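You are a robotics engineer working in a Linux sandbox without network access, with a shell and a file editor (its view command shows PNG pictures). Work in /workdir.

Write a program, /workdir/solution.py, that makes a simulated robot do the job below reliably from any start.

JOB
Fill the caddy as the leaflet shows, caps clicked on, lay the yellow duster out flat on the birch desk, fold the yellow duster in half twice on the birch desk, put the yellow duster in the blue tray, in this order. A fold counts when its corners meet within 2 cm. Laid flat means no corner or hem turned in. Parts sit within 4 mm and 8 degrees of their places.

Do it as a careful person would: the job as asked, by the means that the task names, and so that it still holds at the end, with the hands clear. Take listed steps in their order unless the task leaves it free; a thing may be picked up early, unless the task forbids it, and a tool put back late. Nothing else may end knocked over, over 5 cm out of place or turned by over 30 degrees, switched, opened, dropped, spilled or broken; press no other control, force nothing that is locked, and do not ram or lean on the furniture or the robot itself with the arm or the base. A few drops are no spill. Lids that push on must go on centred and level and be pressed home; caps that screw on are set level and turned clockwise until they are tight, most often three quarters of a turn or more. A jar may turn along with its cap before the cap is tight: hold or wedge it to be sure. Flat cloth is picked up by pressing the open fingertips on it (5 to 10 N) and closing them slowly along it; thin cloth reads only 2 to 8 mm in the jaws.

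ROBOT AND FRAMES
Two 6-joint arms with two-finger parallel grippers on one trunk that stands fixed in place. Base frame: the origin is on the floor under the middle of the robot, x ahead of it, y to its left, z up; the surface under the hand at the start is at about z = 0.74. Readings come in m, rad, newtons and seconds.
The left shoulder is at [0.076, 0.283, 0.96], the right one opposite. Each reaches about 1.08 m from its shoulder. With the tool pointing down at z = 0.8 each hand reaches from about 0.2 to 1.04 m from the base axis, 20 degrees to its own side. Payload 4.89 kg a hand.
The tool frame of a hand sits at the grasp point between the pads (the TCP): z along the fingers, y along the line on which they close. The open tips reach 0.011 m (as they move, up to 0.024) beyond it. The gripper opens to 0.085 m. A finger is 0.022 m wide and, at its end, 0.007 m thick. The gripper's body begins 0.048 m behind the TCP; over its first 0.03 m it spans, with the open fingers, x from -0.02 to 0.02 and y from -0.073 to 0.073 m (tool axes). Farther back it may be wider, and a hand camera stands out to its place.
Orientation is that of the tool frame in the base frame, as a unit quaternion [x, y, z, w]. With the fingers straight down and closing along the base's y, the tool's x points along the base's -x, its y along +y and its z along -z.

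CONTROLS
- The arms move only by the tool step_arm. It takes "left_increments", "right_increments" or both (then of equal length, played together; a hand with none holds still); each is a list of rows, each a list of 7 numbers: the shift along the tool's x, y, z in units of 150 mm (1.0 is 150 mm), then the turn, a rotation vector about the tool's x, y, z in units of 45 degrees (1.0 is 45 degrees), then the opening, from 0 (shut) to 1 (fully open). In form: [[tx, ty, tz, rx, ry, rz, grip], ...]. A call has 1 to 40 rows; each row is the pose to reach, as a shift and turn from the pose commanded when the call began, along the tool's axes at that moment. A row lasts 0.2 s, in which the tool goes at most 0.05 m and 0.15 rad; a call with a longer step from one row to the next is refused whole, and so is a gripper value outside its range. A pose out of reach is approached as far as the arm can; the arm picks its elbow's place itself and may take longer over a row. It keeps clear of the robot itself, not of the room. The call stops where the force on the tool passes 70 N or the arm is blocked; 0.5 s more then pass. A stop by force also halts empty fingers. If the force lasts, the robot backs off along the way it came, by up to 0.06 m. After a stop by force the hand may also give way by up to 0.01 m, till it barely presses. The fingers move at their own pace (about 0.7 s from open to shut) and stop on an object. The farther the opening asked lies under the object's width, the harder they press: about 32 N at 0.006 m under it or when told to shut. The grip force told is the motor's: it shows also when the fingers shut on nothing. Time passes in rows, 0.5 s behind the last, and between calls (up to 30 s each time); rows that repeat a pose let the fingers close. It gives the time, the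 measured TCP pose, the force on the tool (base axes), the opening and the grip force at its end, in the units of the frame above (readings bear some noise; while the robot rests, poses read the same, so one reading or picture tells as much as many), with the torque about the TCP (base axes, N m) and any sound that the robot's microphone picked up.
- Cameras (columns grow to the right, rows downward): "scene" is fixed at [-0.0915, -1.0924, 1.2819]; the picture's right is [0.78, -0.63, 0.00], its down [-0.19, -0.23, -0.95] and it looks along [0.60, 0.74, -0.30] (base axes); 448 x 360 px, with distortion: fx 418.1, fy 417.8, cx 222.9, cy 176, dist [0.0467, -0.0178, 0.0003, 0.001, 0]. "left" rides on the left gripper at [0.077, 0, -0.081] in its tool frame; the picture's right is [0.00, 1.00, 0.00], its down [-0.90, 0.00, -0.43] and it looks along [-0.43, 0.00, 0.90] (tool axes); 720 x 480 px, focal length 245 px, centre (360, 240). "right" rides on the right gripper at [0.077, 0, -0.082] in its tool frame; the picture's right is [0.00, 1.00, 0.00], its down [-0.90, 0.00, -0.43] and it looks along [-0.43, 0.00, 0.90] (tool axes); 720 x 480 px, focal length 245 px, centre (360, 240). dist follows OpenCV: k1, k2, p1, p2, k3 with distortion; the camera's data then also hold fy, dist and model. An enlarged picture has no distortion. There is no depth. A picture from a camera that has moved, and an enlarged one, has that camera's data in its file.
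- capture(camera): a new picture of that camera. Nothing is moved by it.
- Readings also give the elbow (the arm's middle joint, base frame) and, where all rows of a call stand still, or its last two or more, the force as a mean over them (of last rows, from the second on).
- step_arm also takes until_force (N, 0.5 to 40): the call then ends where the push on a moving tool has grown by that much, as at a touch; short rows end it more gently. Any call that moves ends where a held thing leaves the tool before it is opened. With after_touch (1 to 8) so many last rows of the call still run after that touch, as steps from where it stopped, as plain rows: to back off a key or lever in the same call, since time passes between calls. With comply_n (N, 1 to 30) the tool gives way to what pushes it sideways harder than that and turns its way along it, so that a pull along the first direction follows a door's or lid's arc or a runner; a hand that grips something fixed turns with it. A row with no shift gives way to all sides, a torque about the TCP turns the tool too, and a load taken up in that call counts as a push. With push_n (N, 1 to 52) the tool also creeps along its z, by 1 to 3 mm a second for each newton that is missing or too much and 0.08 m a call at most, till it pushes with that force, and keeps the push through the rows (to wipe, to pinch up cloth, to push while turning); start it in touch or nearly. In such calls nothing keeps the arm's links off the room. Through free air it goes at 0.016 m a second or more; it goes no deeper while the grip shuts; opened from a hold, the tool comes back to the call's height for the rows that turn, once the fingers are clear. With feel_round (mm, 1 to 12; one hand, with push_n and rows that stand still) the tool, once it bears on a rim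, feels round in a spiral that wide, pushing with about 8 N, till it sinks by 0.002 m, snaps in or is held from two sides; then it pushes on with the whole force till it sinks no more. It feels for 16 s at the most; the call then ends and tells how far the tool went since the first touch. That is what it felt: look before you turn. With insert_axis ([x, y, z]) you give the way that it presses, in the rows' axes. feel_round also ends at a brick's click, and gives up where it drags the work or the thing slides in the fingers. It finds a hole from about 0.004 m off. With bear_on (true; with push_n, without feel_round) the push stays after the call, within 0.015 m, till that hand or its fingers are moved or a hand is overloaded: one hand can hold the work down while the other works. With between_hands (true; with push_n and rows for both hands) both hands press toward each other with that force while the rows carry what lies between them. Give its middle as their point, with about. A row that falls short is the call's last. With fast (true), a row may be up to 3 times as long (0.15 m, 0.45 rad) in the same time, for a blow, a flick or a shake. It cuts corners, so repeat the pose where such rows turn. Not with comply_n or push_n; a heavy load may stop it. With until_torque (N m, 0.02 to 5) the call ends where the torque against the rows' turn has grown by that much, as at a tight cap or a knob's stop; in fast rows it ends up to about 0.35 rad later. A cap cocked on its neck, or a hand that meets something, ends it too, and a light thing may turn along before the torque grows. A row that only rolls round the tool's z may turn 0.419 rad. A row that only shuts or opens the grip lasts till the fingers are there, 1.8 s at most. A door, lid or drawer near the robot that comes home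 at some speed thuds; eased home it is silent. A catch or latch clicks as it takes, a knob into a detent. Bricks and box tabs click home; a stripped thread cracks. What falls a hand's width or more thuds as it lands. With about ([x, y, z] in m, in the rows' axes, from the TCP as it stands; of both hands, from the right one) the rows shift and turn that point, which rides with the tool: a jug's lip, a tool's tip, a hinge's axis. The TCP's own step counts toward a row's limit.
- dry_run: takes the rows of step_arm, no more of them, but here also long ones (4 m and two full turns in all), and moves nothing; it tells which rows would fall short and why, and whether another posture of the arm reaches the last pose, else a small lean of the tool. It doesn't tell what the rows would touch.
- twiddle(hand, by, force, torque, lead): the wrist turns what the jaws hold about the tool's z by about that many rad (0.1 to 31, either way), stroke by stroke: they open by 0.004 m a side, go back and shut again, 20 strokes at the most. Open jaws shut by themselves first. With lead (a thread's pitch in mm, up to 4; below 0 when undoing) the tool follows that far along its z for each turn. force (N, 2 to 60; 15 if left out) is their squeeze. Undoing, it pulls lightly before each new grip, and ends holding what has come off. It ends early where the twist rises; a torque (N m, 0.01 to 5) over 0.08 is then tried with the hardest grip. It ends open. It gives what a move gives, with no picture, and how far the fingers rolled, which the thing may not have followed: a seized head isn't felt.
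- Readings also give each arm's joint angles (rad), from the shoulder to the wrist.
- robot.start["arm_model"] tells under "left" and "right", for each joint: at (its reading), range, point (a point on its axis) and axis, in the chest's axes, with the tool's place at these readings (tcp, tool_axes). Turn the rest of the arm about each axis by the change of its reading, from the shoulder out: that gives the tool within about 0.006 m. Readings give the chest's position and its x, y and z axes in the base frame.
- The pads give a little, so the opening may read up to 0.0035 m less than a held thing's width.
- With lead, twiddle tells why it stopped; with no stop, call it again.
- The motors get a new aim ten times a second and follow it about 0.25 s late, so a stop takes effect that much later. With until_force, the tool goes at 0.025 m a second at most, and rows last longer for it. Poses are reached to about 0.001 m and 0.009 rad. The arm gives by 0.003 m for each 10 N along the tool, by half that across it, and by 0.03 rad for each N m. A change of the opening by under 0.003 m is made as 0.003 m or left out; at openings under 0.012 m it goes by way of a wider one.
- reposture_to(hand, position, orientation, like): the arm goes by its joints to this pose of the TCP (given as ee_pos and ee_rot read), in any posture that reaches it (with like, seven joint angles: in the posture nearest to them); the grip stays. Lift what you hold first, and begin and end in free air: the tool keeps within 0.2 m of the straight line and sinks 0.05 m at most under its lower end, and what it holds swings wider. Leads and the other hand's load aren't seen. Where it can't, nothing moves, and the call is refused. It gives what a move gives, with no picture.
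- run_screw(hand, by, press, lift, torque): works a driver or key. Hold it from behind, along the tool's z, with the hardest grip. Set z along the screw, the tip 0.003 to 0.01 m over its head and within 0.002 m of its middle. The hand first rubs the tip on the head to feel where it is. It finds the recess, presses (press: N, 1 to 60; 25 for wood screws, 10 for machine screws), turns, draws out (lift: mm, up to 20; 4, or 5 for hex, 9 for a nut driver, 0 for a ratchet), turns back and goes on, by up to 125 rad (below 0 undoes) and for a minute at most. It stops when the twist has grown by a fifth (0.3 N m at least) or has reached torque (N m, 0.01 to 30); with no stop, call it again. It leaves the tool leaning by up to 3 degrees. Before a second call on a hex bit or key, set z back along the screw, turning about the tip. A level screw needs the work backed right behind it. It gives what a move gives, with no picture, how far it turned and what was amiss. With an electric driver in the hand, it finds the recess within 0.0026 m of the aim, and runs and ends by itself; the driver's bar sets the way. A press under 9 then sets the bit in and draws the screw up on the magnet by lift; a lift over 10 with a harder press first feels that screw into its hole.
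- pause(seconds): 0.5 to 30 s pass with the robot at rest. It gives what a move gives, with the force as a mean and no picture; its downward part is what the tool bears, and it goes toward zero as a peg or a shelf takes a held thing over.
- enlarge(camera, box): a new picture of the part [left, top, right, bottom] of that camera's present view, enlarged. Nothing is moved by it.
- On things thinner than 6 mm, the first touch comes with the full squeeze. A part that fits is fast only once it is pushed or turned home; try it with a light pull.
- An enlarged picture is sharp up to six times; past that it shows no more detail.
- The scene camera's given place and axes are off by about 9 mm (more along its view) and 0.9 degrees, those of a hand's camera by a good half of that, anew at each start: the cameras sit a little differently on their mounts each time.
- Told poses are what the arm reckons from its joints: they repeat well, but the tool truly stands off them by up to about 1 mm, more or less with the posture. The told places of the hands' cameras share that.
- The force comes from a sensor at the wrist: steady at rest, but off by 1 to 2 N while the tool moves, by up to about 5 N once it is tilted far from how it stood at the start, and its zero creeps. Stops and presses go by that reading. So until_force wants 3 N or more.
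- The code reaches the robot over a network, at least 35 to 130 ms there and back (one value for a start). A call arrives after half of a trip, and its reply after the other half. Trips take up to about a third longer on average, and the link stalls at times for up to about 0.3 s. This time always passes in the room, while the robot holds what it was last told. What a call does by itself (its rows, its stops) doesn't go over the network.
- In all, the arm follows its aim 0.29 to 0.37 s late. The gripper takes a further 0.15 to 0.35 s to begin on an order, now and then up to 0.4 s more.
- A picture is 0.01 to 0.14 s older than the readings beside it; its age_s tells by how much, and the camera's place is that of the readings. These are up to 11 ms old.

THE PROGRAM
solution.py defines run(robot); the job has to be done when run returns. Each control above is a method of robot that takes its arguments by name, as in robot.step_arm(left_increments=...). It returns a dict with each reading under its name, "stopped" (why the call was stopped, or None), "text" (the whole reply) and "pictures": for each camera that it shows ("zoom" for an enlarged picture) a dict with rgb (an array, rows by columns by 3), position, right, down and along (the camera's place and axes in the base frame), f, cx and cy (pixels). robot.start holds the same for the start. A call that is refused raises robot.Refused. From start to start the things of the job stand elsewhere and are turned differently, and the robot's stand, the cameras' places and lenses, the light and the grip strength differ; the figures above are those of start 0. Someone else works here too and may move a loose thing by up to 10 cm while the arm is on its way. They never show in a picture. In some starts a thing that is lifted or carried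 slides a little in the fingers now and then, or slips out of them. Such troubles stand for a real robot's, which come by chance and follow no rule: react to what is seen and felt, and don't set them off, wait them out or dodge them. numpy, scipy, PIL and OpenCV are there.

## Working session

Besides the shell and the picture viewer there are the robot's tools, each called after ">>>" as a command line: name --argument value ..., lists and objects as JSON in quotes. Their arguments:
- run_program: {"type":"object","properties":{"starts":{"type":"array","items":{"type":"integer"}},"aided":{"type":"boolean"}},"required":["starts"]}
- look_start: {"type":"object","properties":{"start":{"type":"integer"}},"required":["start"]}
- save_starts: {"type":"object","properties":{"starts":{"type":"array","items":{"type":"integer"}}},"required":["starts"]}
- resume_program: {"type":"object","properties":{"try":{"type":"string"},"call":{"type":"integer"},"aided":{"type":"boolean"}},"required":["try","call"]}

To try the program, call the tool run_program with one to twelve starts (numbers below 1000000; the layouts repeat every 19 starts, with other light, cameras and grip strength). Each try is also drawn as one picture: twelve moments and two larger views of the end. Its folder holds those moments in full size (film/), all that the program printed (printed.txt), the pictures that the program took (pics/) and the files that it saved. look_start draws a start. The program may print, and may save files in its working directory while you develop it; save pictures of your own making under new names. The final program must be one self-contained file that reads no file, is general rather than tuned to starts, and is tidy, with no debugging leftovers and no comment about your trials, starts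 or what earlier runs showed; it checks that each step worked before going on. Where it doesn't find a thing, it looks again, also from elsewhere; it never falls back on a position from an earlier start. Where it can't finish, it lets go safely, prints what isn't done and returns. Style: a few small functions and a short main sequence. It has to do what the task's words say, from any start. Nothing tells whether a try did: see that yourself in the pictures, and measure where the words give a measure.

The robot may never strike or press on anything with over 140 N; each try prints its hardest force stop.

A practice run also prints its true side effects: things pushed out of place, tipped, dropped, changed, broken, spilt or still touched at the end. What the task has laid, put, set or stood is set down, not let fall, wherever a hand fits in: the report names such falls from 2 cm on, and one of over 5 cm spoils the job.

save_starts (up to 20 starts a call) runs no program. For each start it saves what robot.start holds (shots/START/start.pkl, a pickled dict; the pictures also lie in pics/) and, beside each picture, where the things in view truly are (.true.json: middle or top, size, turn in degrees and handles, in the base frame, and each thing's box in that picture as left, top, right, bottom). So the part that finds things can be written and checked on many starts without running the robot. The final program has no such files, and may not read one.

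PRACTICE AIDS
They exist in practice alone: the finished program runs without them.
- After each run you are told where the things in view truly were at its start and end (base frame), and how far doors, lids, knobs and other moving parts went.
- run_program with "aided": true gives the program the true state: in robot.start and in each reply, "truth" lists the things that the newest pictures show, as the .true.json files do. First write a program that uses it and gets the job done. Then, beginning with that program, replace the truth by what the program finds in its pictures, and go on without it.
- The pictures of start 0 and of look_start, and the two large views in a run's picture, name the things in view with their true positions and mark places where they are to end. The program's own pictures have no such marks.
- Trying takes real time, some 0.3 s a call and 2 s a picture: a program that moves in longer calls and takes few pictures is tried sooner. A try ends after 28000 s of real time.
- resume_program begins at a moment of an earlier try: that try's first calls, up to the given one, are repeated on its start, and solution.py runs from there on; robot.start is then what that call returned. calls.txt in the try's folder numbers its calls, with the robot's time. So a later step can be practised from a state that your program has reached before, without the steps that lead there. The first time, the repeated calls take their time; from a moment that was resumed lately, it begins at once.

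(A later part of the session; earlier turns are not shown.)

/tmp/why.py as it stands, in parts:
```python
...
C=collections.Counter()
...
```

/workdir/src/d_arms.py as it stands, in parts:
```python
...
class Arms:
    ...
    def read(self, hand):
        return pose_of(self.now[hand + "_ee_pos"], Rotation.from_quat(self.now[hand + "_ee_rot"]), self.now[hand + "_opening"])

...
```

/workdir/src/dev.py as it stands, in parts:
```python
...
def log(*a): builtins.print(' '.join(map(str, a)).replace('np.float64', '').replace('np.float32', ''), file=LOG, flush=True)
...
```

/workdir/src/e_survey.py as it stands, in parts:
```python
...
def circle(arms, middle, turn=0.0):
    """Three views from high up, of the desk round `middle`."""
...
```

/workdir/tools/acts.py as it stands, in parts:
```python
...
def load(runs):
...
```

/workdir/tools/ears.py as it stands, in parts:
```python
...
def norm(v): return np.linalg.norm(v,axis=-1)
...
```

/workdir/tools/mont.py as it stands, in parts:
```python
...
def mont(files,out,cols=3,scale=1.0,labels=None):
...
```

```bash
cd /workdir; cat tools/nearflat.py; cat tools/mont.py; for s in 16 19 20; do echo == $s; grep -E "^(LOOK|sheet|  pair|RUMPLED)" runs/039_start$s/log.txt | cut -c1-200; done
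```

```text
import sys,re,ast,numpy as np
run=sys.argv[1]
for s in sys.argv[2:]:
    L=open(f'/workdir/runs/{run}_start{s}/log.txt').read().split('\n'); n=0; cur=None
    for l in L:
        if l.startswith('LOOK'):
            m=re.search(r't \S+ (\(.*\))',l); cur=(l.split()[1],ast.literal_eval(m[1])) if m else None; sh=None; pin=[]; hang=''
        if l.startswith('sheet') and cur: sh=[np.array(ast.literal_eval(x))*1e3 for x in re.findall(r'\[[^\[\]]*\]',l)[:2]]; ar=l.split('] ')[2].split()[0]
        if l.startswith('PINCH'): pin.append(''.join(f"{h}{float(o)*1e4:.0f}" for h,o in re.findall(r"'(\w)', ([0-9.]+)",l)))
        if l.startswith('HANG'): hang=l.split()[1][0]+l.split()[3]+' '+'/'.join(f'{float(o)*1e4:.0f}' for o in re.findall(r'\(([0-9.]+),',l))
        if (l.startswith('  pair') or l.startswith('GAPS')) and cur:
            k,(op,top,C)=cur; C=np.array(C)*1e3
            if op>0.9 and n<7 and sh:
                n+=1; print(s,k,op,'true',np.linalg.norm(C-np.roll(C,1,0),axis=1).round().astype(int),'z',(C[:,2]-740).round().astype(int),'| seen',sh[0].round().astype(int),sh[1].round().astype(int),ar,'|',l.split()[2][:4] if 'pair' in l else 'OK',*pin,hang)
            cur=None
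            if l.startswith('GAPS'): break
import sys,cv2,numpy as np
def mont(files,out,cols=3,scale=1.0,labels=None):
    ims=[]
    for i,f in enumerate(files):
        im=cv2.imread(f) if isinstance(f,str) else f.copy()
        im=cv2.resize(im,None,fx=scale,fy=scale,interpolation=cv2.INTER_AREA if scale<1 else cv2.INTER_CUBIC)
        lab=labels[i] if labels else (f[-28:] if isinstance(f,str) else str(i))
        cv2.putText(im,lab,(4,14),cv2.FONT_HERSHEY_SIMPLEX,0.45,(0,0,0),3);cv2.putText(im,lab,(4,14),cv2.FONT_HERSHEY_SIMPLEX,0.45,(255,255,255),1)
        ims.append(im)
    h=max(i.shape[0] for i in ims);w=max(i.shape[1] for i in ims)
    rows=(len(ims)+cols-1)//cols
    M=np.zeros((rows*h,cols*w,3),np.uint8)
    for i,im in enumerate(ims):
        M[i//cols*h:i//cols*h+im.shape[0],i%cols*w:i%cols*w+im.shape[1]]=im
    cv2.imwrite(out,M)
if __name__=='__main__':
    mont(sys.argv[4:],sys.argv[1],int(sys.argv[2]),float(sys.argv[3]))
== 16
LOOK 20 call 196 t 415.2 (0.24, 0.803, [[0.686, 0.008, 0.744], [0.634, 0.087, 0.754], [0.852, 0.083, 0.742], [0.784, -0.061, 0.741]])
sheet [0.3074, 0.1281, 0.144, 0.2791] [0.135, 0.0, 0.003, 0.001] 0.244 [[0.506, -0.03], [0.813, -0.047], [0.872, 0.067], [0.74, 0.123]]
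  pair 0 trail left [0.671, -0.022]
LOOK 21 call 205 t 437.8 (0.4, 0.771, [[0.769, 0.073, 0.741], [0.588, -0.104, 0.741], [0.527, -0.173, 0.743], [0.713, -0.001, 0.741]])
sheet [0.1376, 0.4197, 0.1484, 0.3551] [0.056, 0.02, 0.036, 0.009] 0.397 [[0.475, -0.108], [0.582, -0.195], [0.857, 0.122], [0.712, 0.156]]
  pair 1.78 side [0.552, -0.15] [0.617, 0.016]
LOOK 22 call 222 t 479.7 (0.28, 0.786, [[0.6, 0.11, 0.749], [0.699, -0.015, 0.741], [0.792, -0.147, 0.743], [0.712, 0.069, 0.742]])
sheet [0.1953, 0.215, 0.1269, 0.4215] [0.054, 0.007, 0.028, 0.006] 0.285 [[0.804, -0.232], [0.824, -0.037], [0.758, 0.167], [0.632, 0.153]]
  pair 1.75 side [0.634, 0.118] [0.751, -0.059]
LOOK 23 call 235 t 513.6 (0.31, 0.789, [[0.773, 0.172, 0.754], [0.674, -0.135, 0.741], [0.677, -0.181, 0.741], [0.678, 0.011, 0.741]])
sheet [0.0996, 0.29, 0.1844, 0.4787] [0.004, 0.012, 0.001, 0.069] 0.307 [[0.663, -0.224], [0.76, -0.202], [0.848, 0.074], [0.771, 0.242]]
  pair 0.91 any [0.712, -0.0] [0.789, 0.154]
LOOK 24 call 248 t 548.2 (0.76, 0.774, [[0.782, 0.143, 0.746], [0.542, 0.15, 0.744], [0.513, -0.185, 0.755], [0.828, -0.16, 0.741]])
sheet [0.321, 0.2913, 0.2762, 0.3499] [0.014, 0.009, 0.007, 0.005] 0.773 [[0.5, -0.193], [0.82, -0.173], [0.815, 0.118], [0.541, 0.154]]
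  pair 3.73 hem [0.569, 0.117] [0.54, -0.156]
LOOK 25 call 260 t 578.4 (0.9, 0.775, [[0.772, 0.192, 0.741], [0.462, 0.185, 0.744], [0.472, -0.153, 0.742], [0.814, -0.142, 0.741]])
sheet [0.3398, 0.3128, 0.3455, 0.352] [0.004, 0.011, 0.004, 0.011] 0.921 [[0.478, -0.157], [0.817, -0.149], [0.802, 0.164], [0.458, 0.195]]
  pair 3.12 hem [0.492, 0.155] [0.503, -0.123]
LOOK 26 call 272 t 610.0 (0.99, 0.749, [[0.819, 0.179, 0.747], [0.466, 0.186, 0.744], [0.452, -0.167, 0.743], [0.803, -0.165, 0.741]])
sheet [0.3492, 0.3465, 0.3535, 0.3573] [0.003, 0.006, 0.001, 0.002] 1.008 [[0.452, -0.17], [0.802, -0.17], [0.819, 0.176], [0.466, 0.187]]
LOOK 27 call 274 t 611.1 (0.99, 0.749, [[0.819, 0.179, 0.747], [0.466, 0.186, 0.744], [0.452, -0.167, 0.743], [0.803, -0.165, 0.741]])
sheet [0.3492, 0.3464, 0.3533, 0.3571] [0.003, 0.006, 0.002, 0.002] 1.007 [[0.453, -0.17], [0.802, -0.17], [0.819, 0.176], [0.466, 0.187]]
LOOK 28 call 281 t 624.1 (0.98, 0.749, [[0.781, 0.169, 0.747], [0.427, 0.162, 0.74], [0.427, -0.19, 0.738], [0.778, -0.173, 0.741]])
sheet [0.3454, 0.3429, 0.3516, 0.3565] [0.003, 0.006, 0.001, 0.004] 0.994 [[0.432, -0.193], [0.777, -0.178], [0.78, 0.165], [0.428, 0.164]]
LOOK 32 call 293 t 653.9 (0.49, 0.77, [[0.786, 0.169, 0.747], [0.765, 0.168, 0.743], [0.771, -0.183, 0.741], [0.778, -0.173, 0.741]])
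sheet [0.1724, 0.3481, 0.1753, 0.3594] [0.004, 0.005, 0.002, 0.013] 0.999 [[0.602, -0.189], [0.775, -0.182], [0.785, 0.166], [0.61, 0.171]]
LOOK 33 call 300 t 673.7 (0.5, 0.756, [[0.835, -0.094, 0.747], [0.832, -0.076, 0.743], [0.48, -0.083, 0.741], [0.49, -0.091, 0.741]])
sheet [0.3526, 0.177, 0.3568, 0.1728] [0.006, 0.001, 0.006, 0.003] 1.011 [[0.48, -0.089], [0.833, -0.095], [0.833, 0.082], [0.476, 0.083]]
LOOK 34 call 307 t 686.5 (0.5, 0.756, [[0.788, -0.102, 0.747], [0.783, -0.084, 0.743], [0.43, -0.095, 0.736], [0.439, -0.103, 0.738]])
sheet [0.3538, 0.1773, 0.3592, 0.1727] [0.007, 0.001, 0.005, 0.003] 1.016 [[0.431, -0.102], [0.785, -0.103], [0.782, 0.074], [0.423, 0.07]]
LOOK 38 call 319 t 716.3 (0.26, 0.776, [[0.788, -0.102, 0.746], [0.785, -0.085, 0.743], [0.78, -0.104, 0.746], [0.772, -0.11, 0.747]])
sheet [0.1716, 0.1814, 0.1798, 0.179] [0.002, 0.007, 0.008, 0.007] 1.032 [[0.61, -0.104], [0.782, -0.111], [0.791, 0.07], [0.611, 0.075]]
LOOK 39 call 326 t 731.4 (0.26, 0.773, [[0.505, -0.097, 0.745], [0.522, -0.093, 0.743], [0.503, -0.089, 0.744], [0.497, -0.081, 0.746]])
sheet [0.183, 0.1751, 0.1774, 0.1782] [0.008, 0.005, 0.005, 0.002] 1.035 [[0.497, -0.096], [0.68, -0.089], [0.676, 0.086], [0.499, 0.082]]
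LOOK 40 call 333 t 744.3 (0.26, 0.773, [[0.427, -0.106, 0.735], [0.444, -0.102, 0.742], [0.427, -0.097, 0.735], [0.419, -0.089, 0.738]])
sheet [0.179, 0.1762, 0.1808, 0.1765] [0.006, 0.005, 0.005, 0.002] 1.031 [[0.423, -0.104], [0.602, -0.104], [0.602, 0.072], [0.422, 0.073]]
sheet [0.1734, 0.1733, 0.1672, 0.1715] [0.002, 0.002, 0.001, 0.005] 0.962 [[0.64, -0.503], [0.812, -0.476], [0.779, -0.306], [0.614, -0.333]]
== 19
LOOK 20 call 183 t 383.3 (0.21, 0.808, [[0.677, 0.141, 0.741], [0.635, 0.211, 0.764], [0.811, 0.152, 0.744], [0.834, 0.077, 0.742]])
sheet [0.2106, 0.1972, 0.1795, 0.0801] [0.004, 0.011, 0.015, 0.004] 0.207 [[0.635, 0.107], [0.843, 0.08], [0.772, 0.264], [0.611, 0.184]]
  pair 0 trail left [0.804, 0.128]
LOOK 21 call 192 t 406.2 (0.32, 0.781, [[0.59, 0.047, 0.741], [0.446, 0.09, 0.747], [0.725, 0.137, 0.741], [0.787, 0.29, 0.741]])
sheet [0.1528, 0.3455, 0.0781, 0.4332] [0.02, 0.007, 0.029, 0.008] 0.323 [[0.428, 0.099], [0.564, 0.03], [0.828, 0.253], [0.797, 0.325]]
  pair 0.73 any [0.478, 0.1] [0.784, 0.286]
LOOK 22 call 204 t 434.2 (0.44, 0.786, [[0.613, 0.125, 0.741], [0.739, -0.073, 0.742], [0.694, 0.217, 0.743], [0.702, 0.306, 0.759]])
sheet [0.2717, 0.439, 0.1864, 0.1695] [0.003, 0.053, 0.012, 0.032] 0.45 [[0.599, 0.086], [0.798, -0.1], [0.774, 0.339], [0.607, 0.255]]
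  pair 1.06 part [0.603, 0.12] [0.688, 0.259]
LOOK 23 call 216 t 465.0 (0.73, 0.771, [[0.512, 0.001, 0.741], [0.792, -0.034, 0.747], [0.735, 0.184, 0.741], [0.548, 0.174, 0.741]])
sheet [0.3476, 0.2748, 0.2844, 0.338] [0.062, 0.002, 0.002, 0.042] 0.751 [[0.448, -0.086], [0.791, -0.036], [0.742, 0.235], [0.458, 0.252]]
  pair 2.78 part [0.758, -0.008] [0.713, 0.192]
LOOK 24 call 228 t 496.7 (0.88, 0.78, [[0.451, -0.024, 0.741], [0.803, -0.061, 0.742], [0.823, 0.193, 0.741], [0.51, 0.256, 0.741]])
sheet [0.3546, 0.2927, 0.3484, 0.3467] [0.007, 0.003, 0.02, 0.036] 0.896 [[0.449, -0.028], [0.802, -0.058], [0.826, 0.234], [0.488, 0.316]]
  pair 4.3 rot [0.488, 0.0] [0.773, -0.024]
LOOK 25 call 235 t 511.3 (0.95, 0.756, [[0.46, 0.296, 0.741], [0.472, -0.048, 0.741], [0.819, -0.039, 0.741], [0.743, 0.282, 0.741]])
  pair 4.05 hem [0.489, 0.263] [0.501, -0.014]
LOOK 26 call 247 t 542.1 (0.98, 0.757, [[0.428, 0.332, 0.743], [0.433, -0.025, 0.747], [0.777, -0.033, 0.741], [0.756, 0.296, 0.741]])
sheet [0.3513, 0.3475, 0.3538, 0.3574] [0.004, 0.004, 0.021, 0.003] 1.008 [[0.428, -0.025], [0.779, -0.029], [0.778, 0.318], [0.425, 0.332]]
  pair 3.38 hem [0.456, 0.299] [0.46, 0.006]
LOOK 27 call 259 t 573.0 (1.0, 0.756, [[0.432, 0.321, 0.744], [0.434, -0.034, 0.743], [0.785, -0.041, 0.741], [0.762, 0.29, 0.741]])
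sheet [0.3557, 0.349, 0.3523, 0.3572] [0.004, 0.004, 0.021, 0.002] 1.014 [[0.432, -0.036], [0.787, -0.037], [0.782, 0.312], [0.43, 0.321]]
  pair 3.33 hem [0.46, 0.289] [0.463, -0.004]
LOOK 28 call 271 t 603.6 (0.99, 0.756, [[0.44, 0.32, 0.746], [0.433, -0.034, 0.743], [0.786, -0.049, 0.741], [0.767, 0.283, 0.741]])
sheet [0.3549, 0.3483, 0.3517, 0.3576] [0.005, 0.003, 0.02, 0.001] 1.012 [[0.433, -0.039], [0.788, -0.046], [0.789, 0.302], [0.437, 0.319]]
  pair 3.26 hem [0.466, 0.287] [0.464, -0.005]
LOOK 29 call 287 t 640.5 (0.95, 0.765, [[0.457, 0.295, 0.742], [0.435, -0.033, 0.744], [0.78, -0.019, 0.741], [0.737, 0.308, 0.741]])
sheet [0.3541, 0.3488, 0.3416, 0.3502] [0.006, 0.004, 0.022, 0.04] 0.975 [[0.428, -0.031], [0.782, -0.017], [0.759, 0.331], [0.417, 0.319]]
  pair 3.26 rot [0.747, 0.014] [0.463, -0.001]
LOOK 30 call 294 t 657.4 (0.96, 0.757, [[0.44, -0.035, 0.752], [0.788, -0.045, 0.745], [0.803, 0.293, 0.741], [0.472, 0.281, 0.741]])
  pair 3.15 hem [0.767, 0.265] [0.758, -0.013]
LOOK 31 call 306 t 687.5 (0.97, 0.759, [[0.471, -0.032, 0.752], [0.818, -0.022, 0.747], [0.814, 0.327, 0.741], [0.464, 0.291, 0.741]])
sheet [0.3516, 0.3576, 0.3494, 0.3429] [0.007, 0.008, 0.002, 0.015] 0.996 [[0.465, -0.037], [0.816, -0.029], [0.808, 0.329], [0.459, 0.306]]
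LOOK 32 call 308 t 688.5 (0.97, 0.759, [[0.471, -0.032, 0.752], [0.818, -0.022, 0.747], [0.814, 0.327, 0.741], [0.464, 0.291, 0.741]])
sheet [0.352, 0.3578, 0.3491, 0.3433] [0.007, 0.008, 0.002, 0.015] 0.997 [[0.465, -0.037], [0.817, -0.029], [0.808, 0.329], [0.46, 0.306]]
LOOK 33 call 315 t 704.1 (0.97, 0.757, [[0.382, -0.042, 0.738], [0.735, -0.033, 0.747], [0.735, 0.31, 0.741], [0.403, 0.278, 0.741]])
sheet [0.3474, 0.3513, 0.3519, 0.3465] [0.004, 0.008, 0.001, 0.022] 0.99 [[0.385, -0.047], [0.733, -0.041], [0.73, 0.31], [0.378, 0.3]]
LOOK 37 call 328 t 735.4 (0.5, 0.758, [[0.725, -0.042, 0.742], [0.734, -0.034, 0.747], [0.741, 0.31, 0.741], [0.718, 0.297, 0.758]])
sheet [0.1746, 0.3521, 0.1729, 0.359] [0.004, 0.008, 0.002, 0.003] 1.008 [[0.556, -0.044], [0.73, -0.044], [0.734, 0.308], [0.562, 0.315]]
LOOK 38 call 335 t 752.1 (0.5, 0.758, [[0.445, 0.053, 0.746], [0.453, 0.044, 0.751], [0.8, 0.045, 0.741], [0.786, 0.068, 0.758]])
sheet [0.355, 0.1718, 0.3577, 0.1754] [0.007, 0.0, 0.001, 0.004] 1.01 [[0.442, 0.045], [0.797, 0.051], [0.798, 0.223], [0.44, 0.22]]
LOOK 39 call 342 t 764.5 (0.5, 0.759, [[0.38, 0.044, 0.734], [0.385, 0.035, 0.738], [0.735, 0.036, 0.741], [0.72, 0.059, 0.759]])
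sheet [0.3528, 0.1732, 0.358, 0.1746] [0.007, 0.001, 0.002, 0.003] 1.009 [[0.38, 0.037], [0.733, 0.042], [0.734, 0.215], [0.376, 0.212]]
LOOK 43 call 354 t 794.1 (0.25, 0.771, [[0.729, 0.053, 0.762], [0.72, 0.045, 0.757], [0.734, 0.035, 0.741], [0.721, 0.057, 0.754]])
sheet [0.1752, 0.1767, 0.1762, 0.1803] [0.002, 0.0, 0.0, 0.005] 1.025 [[0.557, 0.042], [0.733, 0.04], [0.732, 0.217], [0.556, 0.222]]
LOOK 44 call 361 t 808.5 (0.26, 0.77, [[0.478, 0.049, 0.761], [0.469, 0.057, 0.755], [0.462, 0.042, 0.741], [0.483, 0.056, 0.752]])
sheet [0.1768, 0.1764, 0.1805, 0.177] [0.001, 0.002, 0.005, 0.002] 1.03 [[0.464, 0.043], [0.641, 0.049], [0.64, 0.226], [0.46, 0.22]]
LOOK 45 call 368 t 821.3 (0.26, 0.771, [[0.385, 0.042, 0.754], [0.377, 0.049, 0.749], [0.375, 0.036, 0.725], [0.391, 0.049, 0.748]])
sheet [0.1729, 0.1777, 0.1789, 0.1745] [0.007, 0.0, 0.003, 0.001] 1.009 [[0.374, 0.036], [0.547, 0.036], [0.551, 0.214], [0.373, 0.211]]
sheet [0.1731, 0.1669, 0.1757, 0.1758] [0.001, 0.001, 0.001, 0.003] 0.978 [[0.503, -0.309], [0.676, -0.301], [0.671, -0.135], [0.496, -0.133]]
== 20
LOOK 18 call 161 t 320.4 (0.24, 0.809, [[0.753, 0.118, 0.741], [0.69, 0.188, 0.755], [0.887, 0.141, 0.741], [0.888, 0.072, 0.741]])
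sheet [0.1735, 0.1854, 0.2244, 0.1006] [0.004, 0.001, 0.04, 0.003] 0.223 [[0.713, 0.068], [0.887, 0.068], [0.888, 0.253], [0.682, 0.163]]
  pair 0 trail left [0.841, 0.204]
LOOK 19 call 170 t 342.7 (0.36, 0.783, [[0.592, -0.047, 0.747], [0.623, 0.165, 0.741], [0.752, 0.254, 0.744], [0.649, 0.068, 0.741]])
sheet [0.4137, 0.1318, 0.2765, 0.1731] [0.025, 0.028, 0.025, 0.005] 0.362 [[0.599, -0.072], [0.861, 0.248], [0.742, 0.306], [0.561, 0.097]]
  pair 1.79 side [0.609, -0.019] [0.64, 0.165]
LOOK 20 call 187 t 384.3 (0.47, 0.783, [[0.786, -0.026, 0.741], [0.739, 0.17, 0.75], [0.613, 0.203, 0.742], [0.533, 0.022, 0.742]])
sheet [0.2947, 0.2826, 0.206, 0.1996] [0.002, 0.001, 0.015, 0.01] 0.48 [[0.531, 0.024], [0.819, -0.038], [0.767, 0.24], [0.562, 0.221]]
  pair 1.65 side [0.56, 0.042] [0.645, 0.196]
LOOK 21 call 200 t 417.8 (0.46, 0.774, [[0.546, 0.022, 0.741], [0.666, 0.239, 0.741], [0.674, 0.117, 0.748], [0.769, -0.052, 0.742]])
sheet [0.3129, 0.2512, 0.1582, 0.2757] [0.023, 0.012, 0.012, 0.025] 0.471 [[0.523, 0.032], [0.826, -0.047], [0.802, 0.203], [0.659, 0.272]]
  pair 1.41 any [0.575, 0.041] [0.677, 0.218]
LOOK 22 call 217 t 459.8 (0.48, 0.773, [[0.786, -0.047, 0.741], [0.747, 0.206, 0.75], [0.604, 0.221, 0.742], [0.521, 0.027, 0.744]])
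sheet [0.2905, 0.3064, 0.2139, 0.1886] [0.005, 0.001, 0.006, 0.002] 0.496 [[0.527, 0.037], [0.808, -0.039], [0.762, 0.264], [0.552, 0.224]]
  pair 2.91 part [0.548, 0.047] [0.583, 0.205]
LOOK 23 call 229 t 491.1 (0.63, 0.761, [[0.813, -0.035, 0.757], [0.798, 0.148, 0.741], [0.558, 0.127, 0.742], [0.483, -0.054, 0.744]])
sheet [0.3391, 0.2516, 0.3401, 0.2137] [0.001, 0.003, 0.001, 0.013] 0.643 [[0.482, -0.049], [0.821, -0.041], [0.806, 0.211], [0.469, 0.165]]
  pair 4.21 rot [0.794, -0.017] [0.504, -0.028]
LOOK 24 call 236 t 507.4 (0.64, 0.76, [[0.774, 0.282, 0.754], [0.588, 0.276, 0.741], [0.586, 0.037, 0.743], [0.766, -0.056, 0.744]])
  pair 4.02 hem [0.752, 0.261] [0.74, -0.032]
LOOK 25 call 252 t 545.5 (0.98, 0.752, [[0.833, 0.302, 0.741], [0.504, 0.282, 0.752], [0.49, -0.049, 0.741], [0.84, -0.042, 0.742]])
sheet [0.3562, 0.351, 0.3492, 0.3506] [0.005, 0.006, 0.006, 0.017] 1.004 [[0.485, -0.049], [0.841, -0.046], [0.832, 0.305], [0.483, 0.301]]
  pair 1.98 part [0.519, -0.017] [0.53, 0.257]
LOOK 26 call 264 t 578.0 (0.96, 0.758, [[0.766, 0.322, 0.742], [0.447, 0.263, 0.758], [0.465, -0.074, 0.741], [0.81, -0.026, 0.743]])
sheet [0.3486, 0.3567, 0.3352, 0.3473] [0.002, 0.005, 0.007, 0.008] 0.98 [[0.466, -0.072], [0.812, -0.028], [0.767, 0.326], [0.436, 0.274]]
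  pair 2.8 hem [0.491, -0.04] [0.766, 0.005]
LOOK 27 call 280 t 617.2 (0.96, 0.758, [[0.501, 0.292, 0.742], [0.508, -0.041, 0.758], [0.802, -0.03, 0.741], [0.848, 0.284, 0.753]])
sheet [0.3479, 0.3455, 0.3533, 0.3533] [0.015, 0.028, 0.001, 0.004] 0.99 [[0.493, -0.058], [0.841, -0.061], [0.852, 0.284], [0.499, 0.295]]
  pair 3.34 rot [0.821, 0.256] [0.532, 0.262]
LOOK 28 call 287 t 634.9 (0.91, 0.759, [[0.825, 0.298, 0.744], [0.491, 0.275, 0.758], [0.518, -0.013, 0.741], [0.833, -0.027, 0.752]])
  pair 2.25 part [0.802, -0.004] [0.772, 0.18]
LOOK 29 call 299 t 666.1 (0.75, 0.773, [[0.792, 0.19, 0.742], [0.578, 0.193, 0.756], [0.496, -0.022, 0.741], [0.842, -0.069, 0.747]])
sheet [0.3618, 0.3317, 0.3373, 0.2472] [0.012, 0.004, 0.066, 0.032] 0.778 [[0.482, -0.021], [0.84, -0.073], [0.879, 0.257], [0.544, 0.218]]
  pair 3.91 hem [0.528, 0.005] [0.811, -0.037]
LOOK 30 call 311 t 697.6 (0.97, 0.756, [[0.816, -0.024, 0.748], [0.791, 0.306, 0.756], [0.453, 0.313, 0.741], [0.467, -0.034, 0.746]])
sheet [0.3505, 0.3498, 0.3509, 0.3548] [0.002, 0.003, 0.013, 0.005] 1.007 [[0.466, -0.035], [0.816, -0.028], [0.806, 0.322], [0.455, 0.319]]
LOOK 31 call 313 t 698.6 (0.97, 0.756, [[0.816, -0.024, 0.748], [0.791, 0.306, 0.756], [0.453, 0.313, 0.741], [0.467, -0.034, 0.746]])
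sheet [0.3501, 0.3496, 0.3507, 0.3545] [0.002, 0.002, 0.012, 0.005] 1.005 [[0.466, -0.035], [0.816, -0.027], [0.806, 0.322], [0.455, 0.32]]
LOOK 32 call 320 t 711.5 (0.98, 0.756, [[0.778, -0.059, 0.748], [0.762, 0.274, 0.756], [0.435, 0.285, 0.72], [0.425, -0.056, 0.736]])
sheet [0.349, 0.3513, 0.3422, 0.3511] [0.005, 0.002, 0.014, 0.011] 0.987 [[0.431, -0.059], [0.78, -0.061], [0.777, 0.29], [0.435, 0.292]]
LOOK 36 call 332 t 740.6 (0.5, 0.772, [[0.777, -0.059, 0.746], [0.764, 0.276, 0.755], [0.765, 0.284, 0.772], [0.78, -0.053, 0.744]])
sheet [0.1763, 0.3592, 0.1758, 0.355] [0.002, 0.003, 0.006, 0.001] 1.026 [[0.603, -0.061], [0.78, -0.06], [0.777, 0.299], [0.601, 0.294]]
LOOK 37 call 339 t 757.8 (0.49, 0.772, [[0.478, 0.041, 0.746], [0.815, 0.053, 0.755], [0.821, 0.051, 0.772], [0.484, 0.038, 0.744]])
sheet [0.3641, 0.174, 0.3514, 0.1747] [0.004, 0.008, 0.001, 0.002] 1.014 [[0.478, 0.037], [0.842, 0.039], [0.829, 0.213], [0.478, 0.211]]
LOOK 38 call 346 t 770.1 (0.5, 0.771, [[0.425, 0.031, 0.733], [0.762, 0.043, 0.754], [0.769, 0.04, 0.771], [0.431, 0.027, 0.735]])
sheet [0.3581, 0.1743, 0.3495, 0.1755] [0.005, 0.007, 0.001, 0.005] 1.008 [[0.427, 0.028], [0.785, 0.03], [0.78, 0.204], [0.43, 0.204]]
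LOOK 42 call 358 t 799.4 (0.26, 0.761, [[0.78, 0.025, 0.747], [0.764, 0.046, 0.743], [0.779, 0.032, 0.744], [0.777, 0.021, 0.748]])
sheet [0.1752, 0.1809, 0.1773, 0.1813] [0.001, 0.004, 0.007, 0.002] 1.041 [[0.609, 0.025], [0.784, 0.023], [0.787, 0.204], [0.61, 0.206]]
LOOK 43 call 366 t 814.9 (0.26, 0.76, [[0.501, 0.041, 0.747], [0.521, 0.057, 0.743], [0.507, 0.041, 0.745], [0.496, 0.044, 0.747]])
sheet [0.1802, 0.1771, 0.1804, 0.1769] [0.003, 0.005, 0.002, 0.001] 1.042 [[0.497, 0.038], [0.677, 0.039], [0.677, 0.216], [0.497, 0.215]]
LOOK 44 call 373 t 827.5 (0.26, 0.76, [[0.426, 0.029, 0.743], [0.446, 0.046, 0.742], [0.433, 0.03, 0.739], [0.421, 0.033, 0.742]])
sheet [0.1826, 0.1776, 0.1823, 0.1766] [0.003, 0.007, 0.002, 0.002] 1.054 [[0.423, 0.028], [0.605, 0.027], [0.604, 0.204], [0.421, 0.204]]
sheet [0.1721, 0.1795, 0.1705, 0.1824] [0.002, 0.006, 0.003, 0.005] 1.011 [[0.601, -0.347], [0.772, -0.328], [0.753, -0.15], [0.583, -0.165]]
```

```bash
cd /workdir; python3 - <<'EOF'
import pickle, cv2, numpy as np, sys
sys.path.insert(0,'tools')
from mont import mont
ims=[];labs=[]
for s,k in ((16,26),(16,32),(16,34),(16,39),(19,27),(19,37)):
    o,d,rgb,eye,axes,f,c=pickle.load(open(f'runs/039_start{s}/o{k}.pkl','rb'))
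    print(rgb.shape,f)
    im=rgb[:,:,::-1].copy()
    for i,p in enumerate(d['own_corners']):
        q=(np.array(p)-eye)@axes.T; u=(c+f*q[:2]/q[2]).astype(int); cv2.circle(im,tuple(u),2,(0,0,255),-1)
    ims.append(im);labs.append(f'{s} {k}')
mont(ims,'view/m.png',2,1.1,labs)
EOF
```

```text
(480, 720, 3) 409.0
(480, 720, 3) 409.0
(480, 720, 3) 409.0
(480, 720, 3) 409.0
(480, 720, 3) 409.0
(480, 720, 3) 409.0
```

View /workdir/view/m.png

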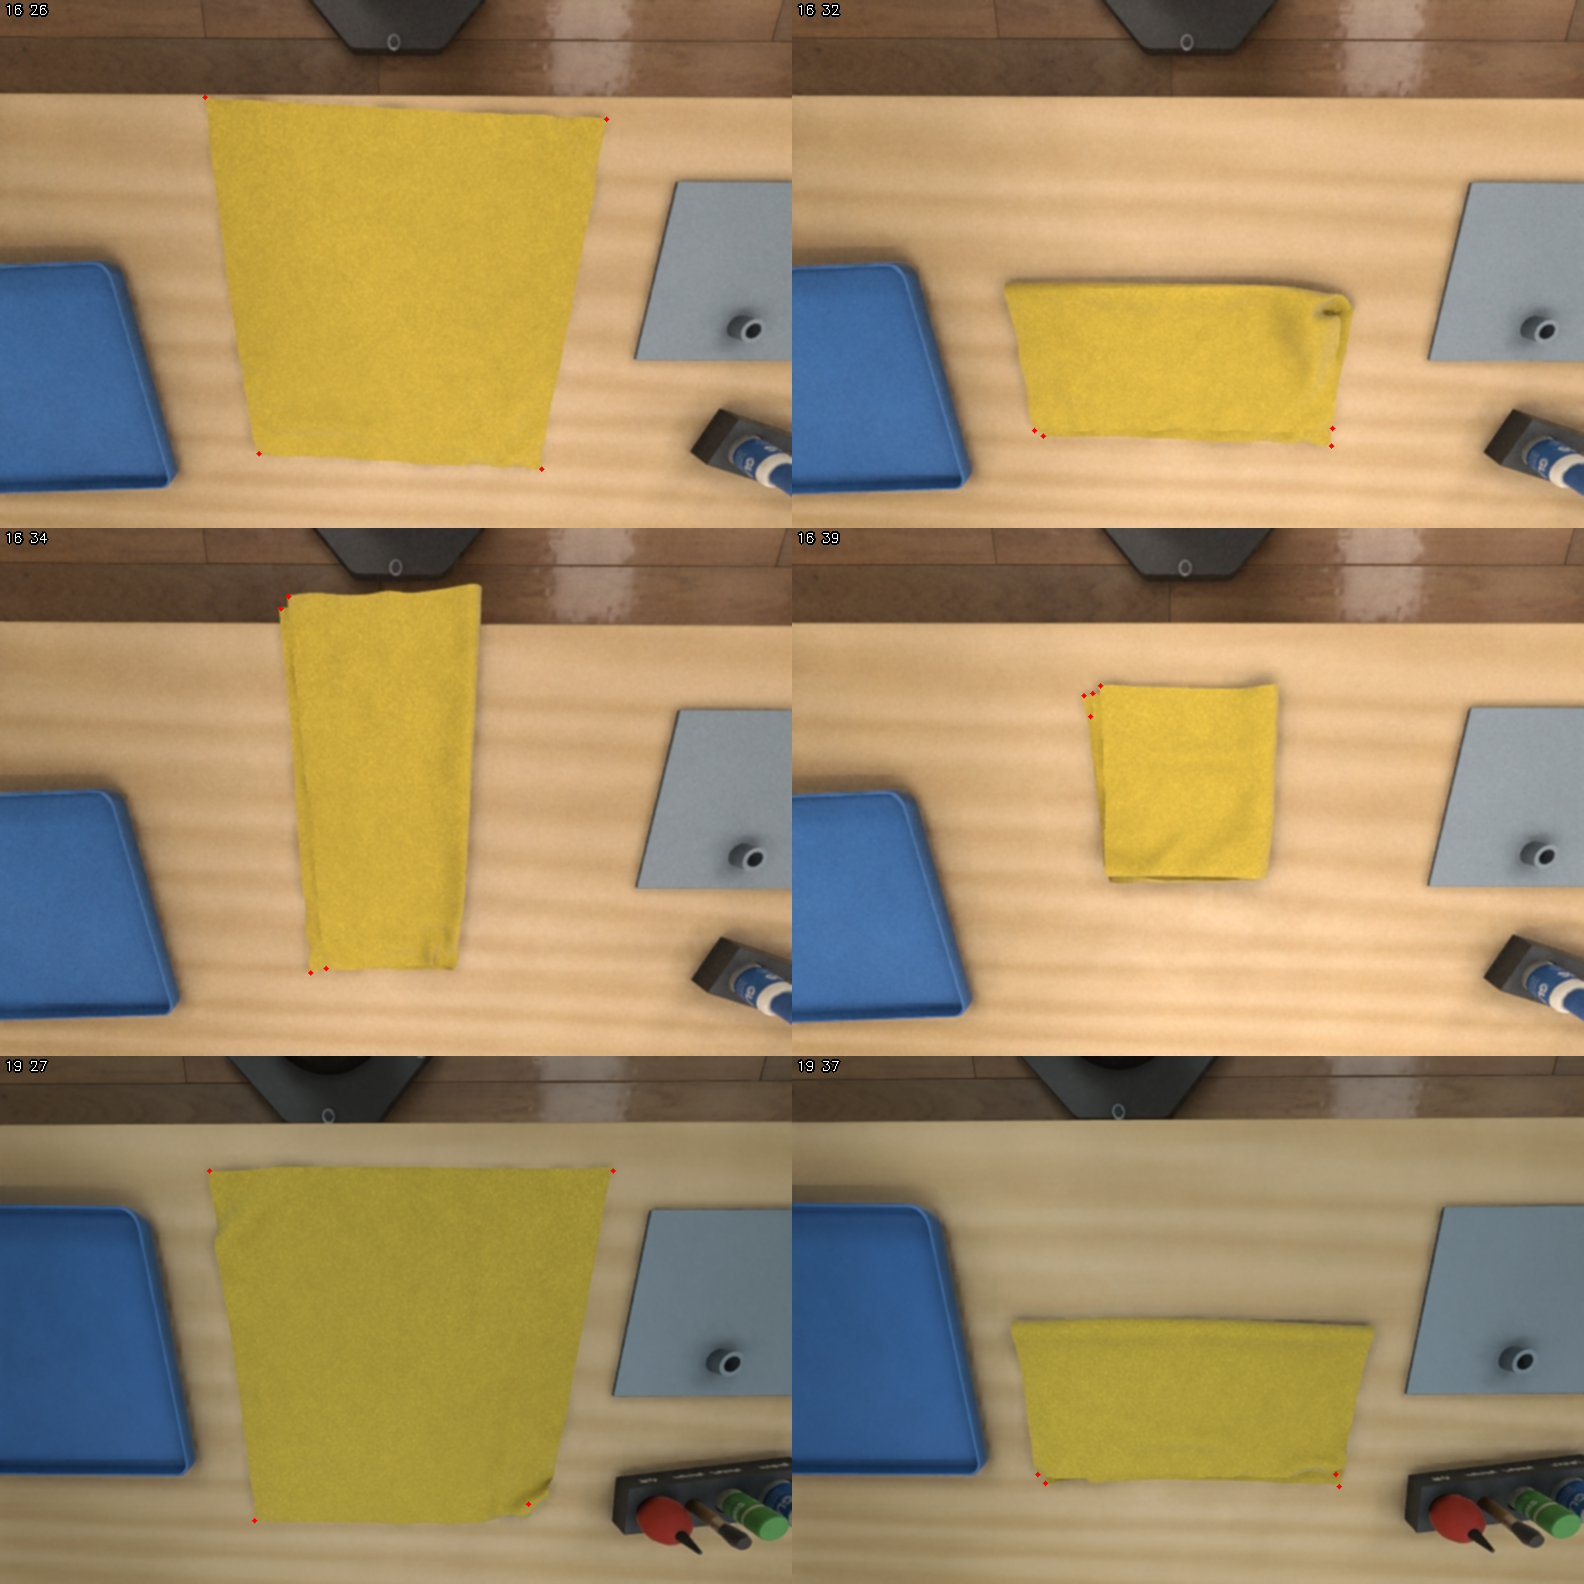

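```bash
cd /workdir; cat > tools/layers.py <<'EOF'
import pickle, cv2, numpy as np, sys, glob, re
sys.path.insert(0,'tools')
from mont import mont
def load(run):
    out=[]
    L=open(f'{run}/log.txt').read().split('\n')
    for i,l in enumerate(L):
        if l.startswith('GAPS 0.175 0.35') or l.startswith('GAPS 0.35 0.175') or l.startswith('GAPS 0.175 0.175'):
            k=[x for x in L[:i] if x.startswith('LOOK')][-1].split()[1]
            out.append((l.split(' [')[0][5:],k))
    return out
def rect(run,k,c0,size=0.1,res=0.0005,z=0.743):
    o,d,rgb,eye,axes,f,c=pickle.load(open(f'{run}/o{k}.pkl','rb'))
    n=int(size/res); g=(np.arange(n)-n/2)*res
    P=np.stack(np.meshgrid(c0[0]+g,c0[1]+g,[z],indexing='ij'),-1)[:,:,0]
    q=(P-eye)@axes.T; u=(c+f*q[...,:2]/q[...,2:]-0.5).astype(np.float32)
    im=cv2.remap(cv2.GaussianBlur(rgb.astype(np.float32),(0,0),0.8),u[...,0],u[...,1],cv2.INTER_CUBIC)
    y=(im[...,2]/im[...,1]<0.55)
    v=im[...,:2].mean(-1); v=v/np.median(v[y]); out=np.clip(128+600*(v-1),0,255).astype(np.uint8)
    out=cv2.cvtColor(out,cv2.COLOR_GRAY2BGR); out[~y]=(120,60,0)
    for p in d['own_corners']:
        p=np.array(p); p=eye+(p-eye)*(z-eye[2])/(p[2]-eye[2]); a=((p[:2]-c0[:2])/res+n/2).astype(int); cv2.circle(out,(a[1],a[0]),2,(0,0,255),-1)
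    return out,d
if __name__=='__main__':
    ims=[];labs=[]
    for run in sorted(glob.glob('runs/03[89]_start*')):
        ls=load(run)
        if not ls or run.endswith(('038_start12','038_start14')): continue
        picks=[[k for t,k in ls if t==tag][0] for tag in ('0.175 0.35','0.35 0.175','0.175 0.175')]+[[k for t,k in ls if t=='0.175 0.175'][1]]
        for j,k in enumerate(picks):
            d=pickle.load(open(f'{run}/o{k}.pkl','rb'))[1]; C=np.array(d['own_corners'])
            near=np.linalg.norm(C-C[0],axis=1)<0.1
            for grp in (near,~near):
                if grp.any(): ims.append(rect(run,k,C[grp].mean(0),0.12)[0]); labs.append(f'{run[5:]} {k}')
    mont(ims,'view/m.png',6,1.0,labs)
EOF
python3 tools/layers.py
```

```text
Traceback (most recent call last):
  File "/workdir/tools/layers.py", line 29, in <module>
    picks=[[k for t,k in ls if t==tag][0] for tag in ('0.175 0.35','0.35 0.175','0.175 0.175')]+[[k for t,k in ls if t=='0.175 0.175'][1]]
           ~~~~~~~~~~~~~~~~~~~~~~~~~~~^^^
IndexError: list index out of range
```

View /workdir/view/m.png

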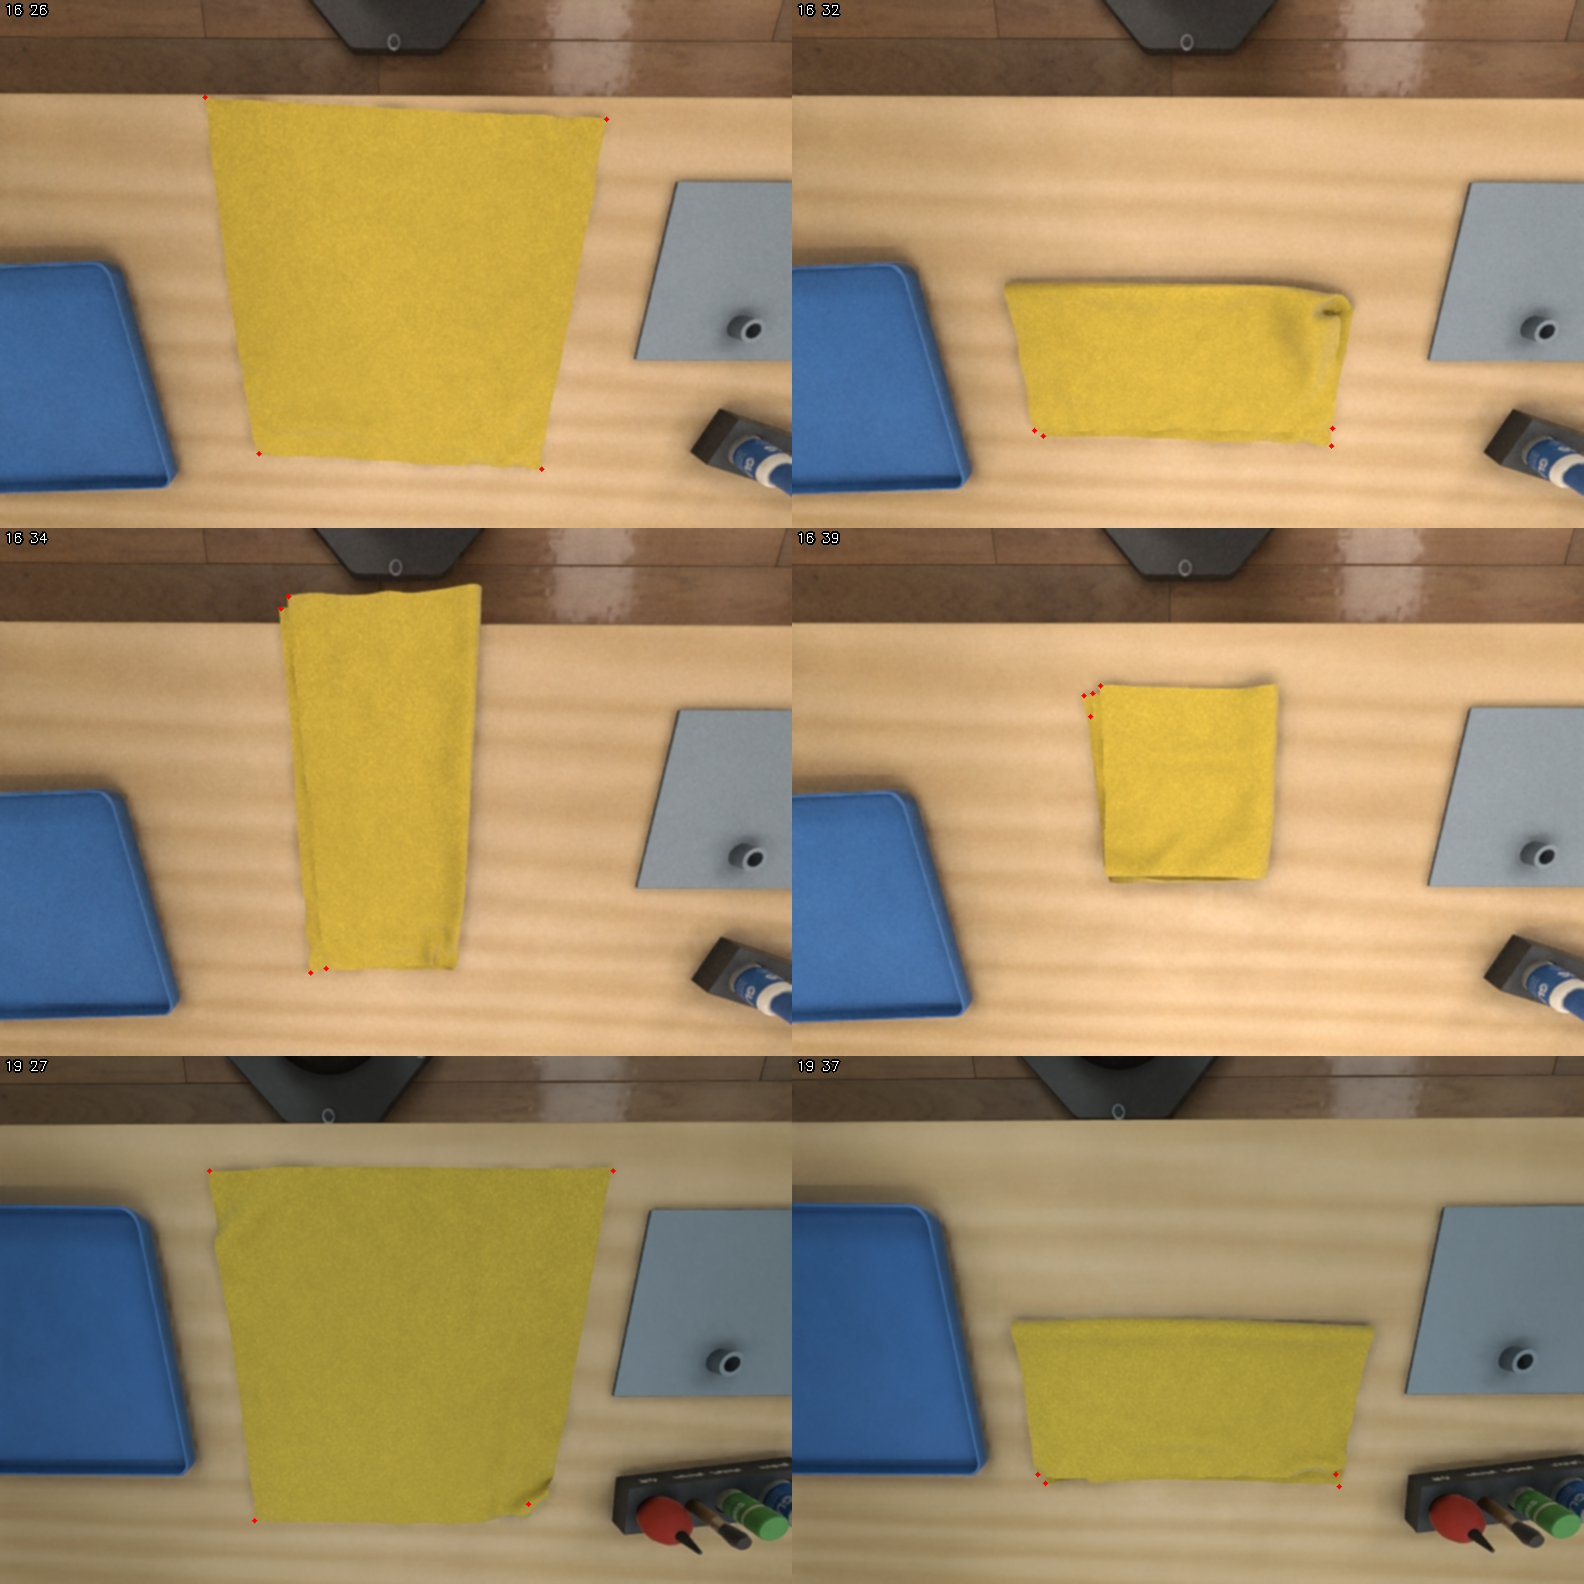

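```bash
cd /workdir; sed -i "s/if not ls or run.endswith(('038_start12','038_start14')): continue/if len([t for t,k in ls if t=='0.175 0.175'])<2: continue/" tools/layers.py; python3 tools/layers.py
```

```text
(no output)
```

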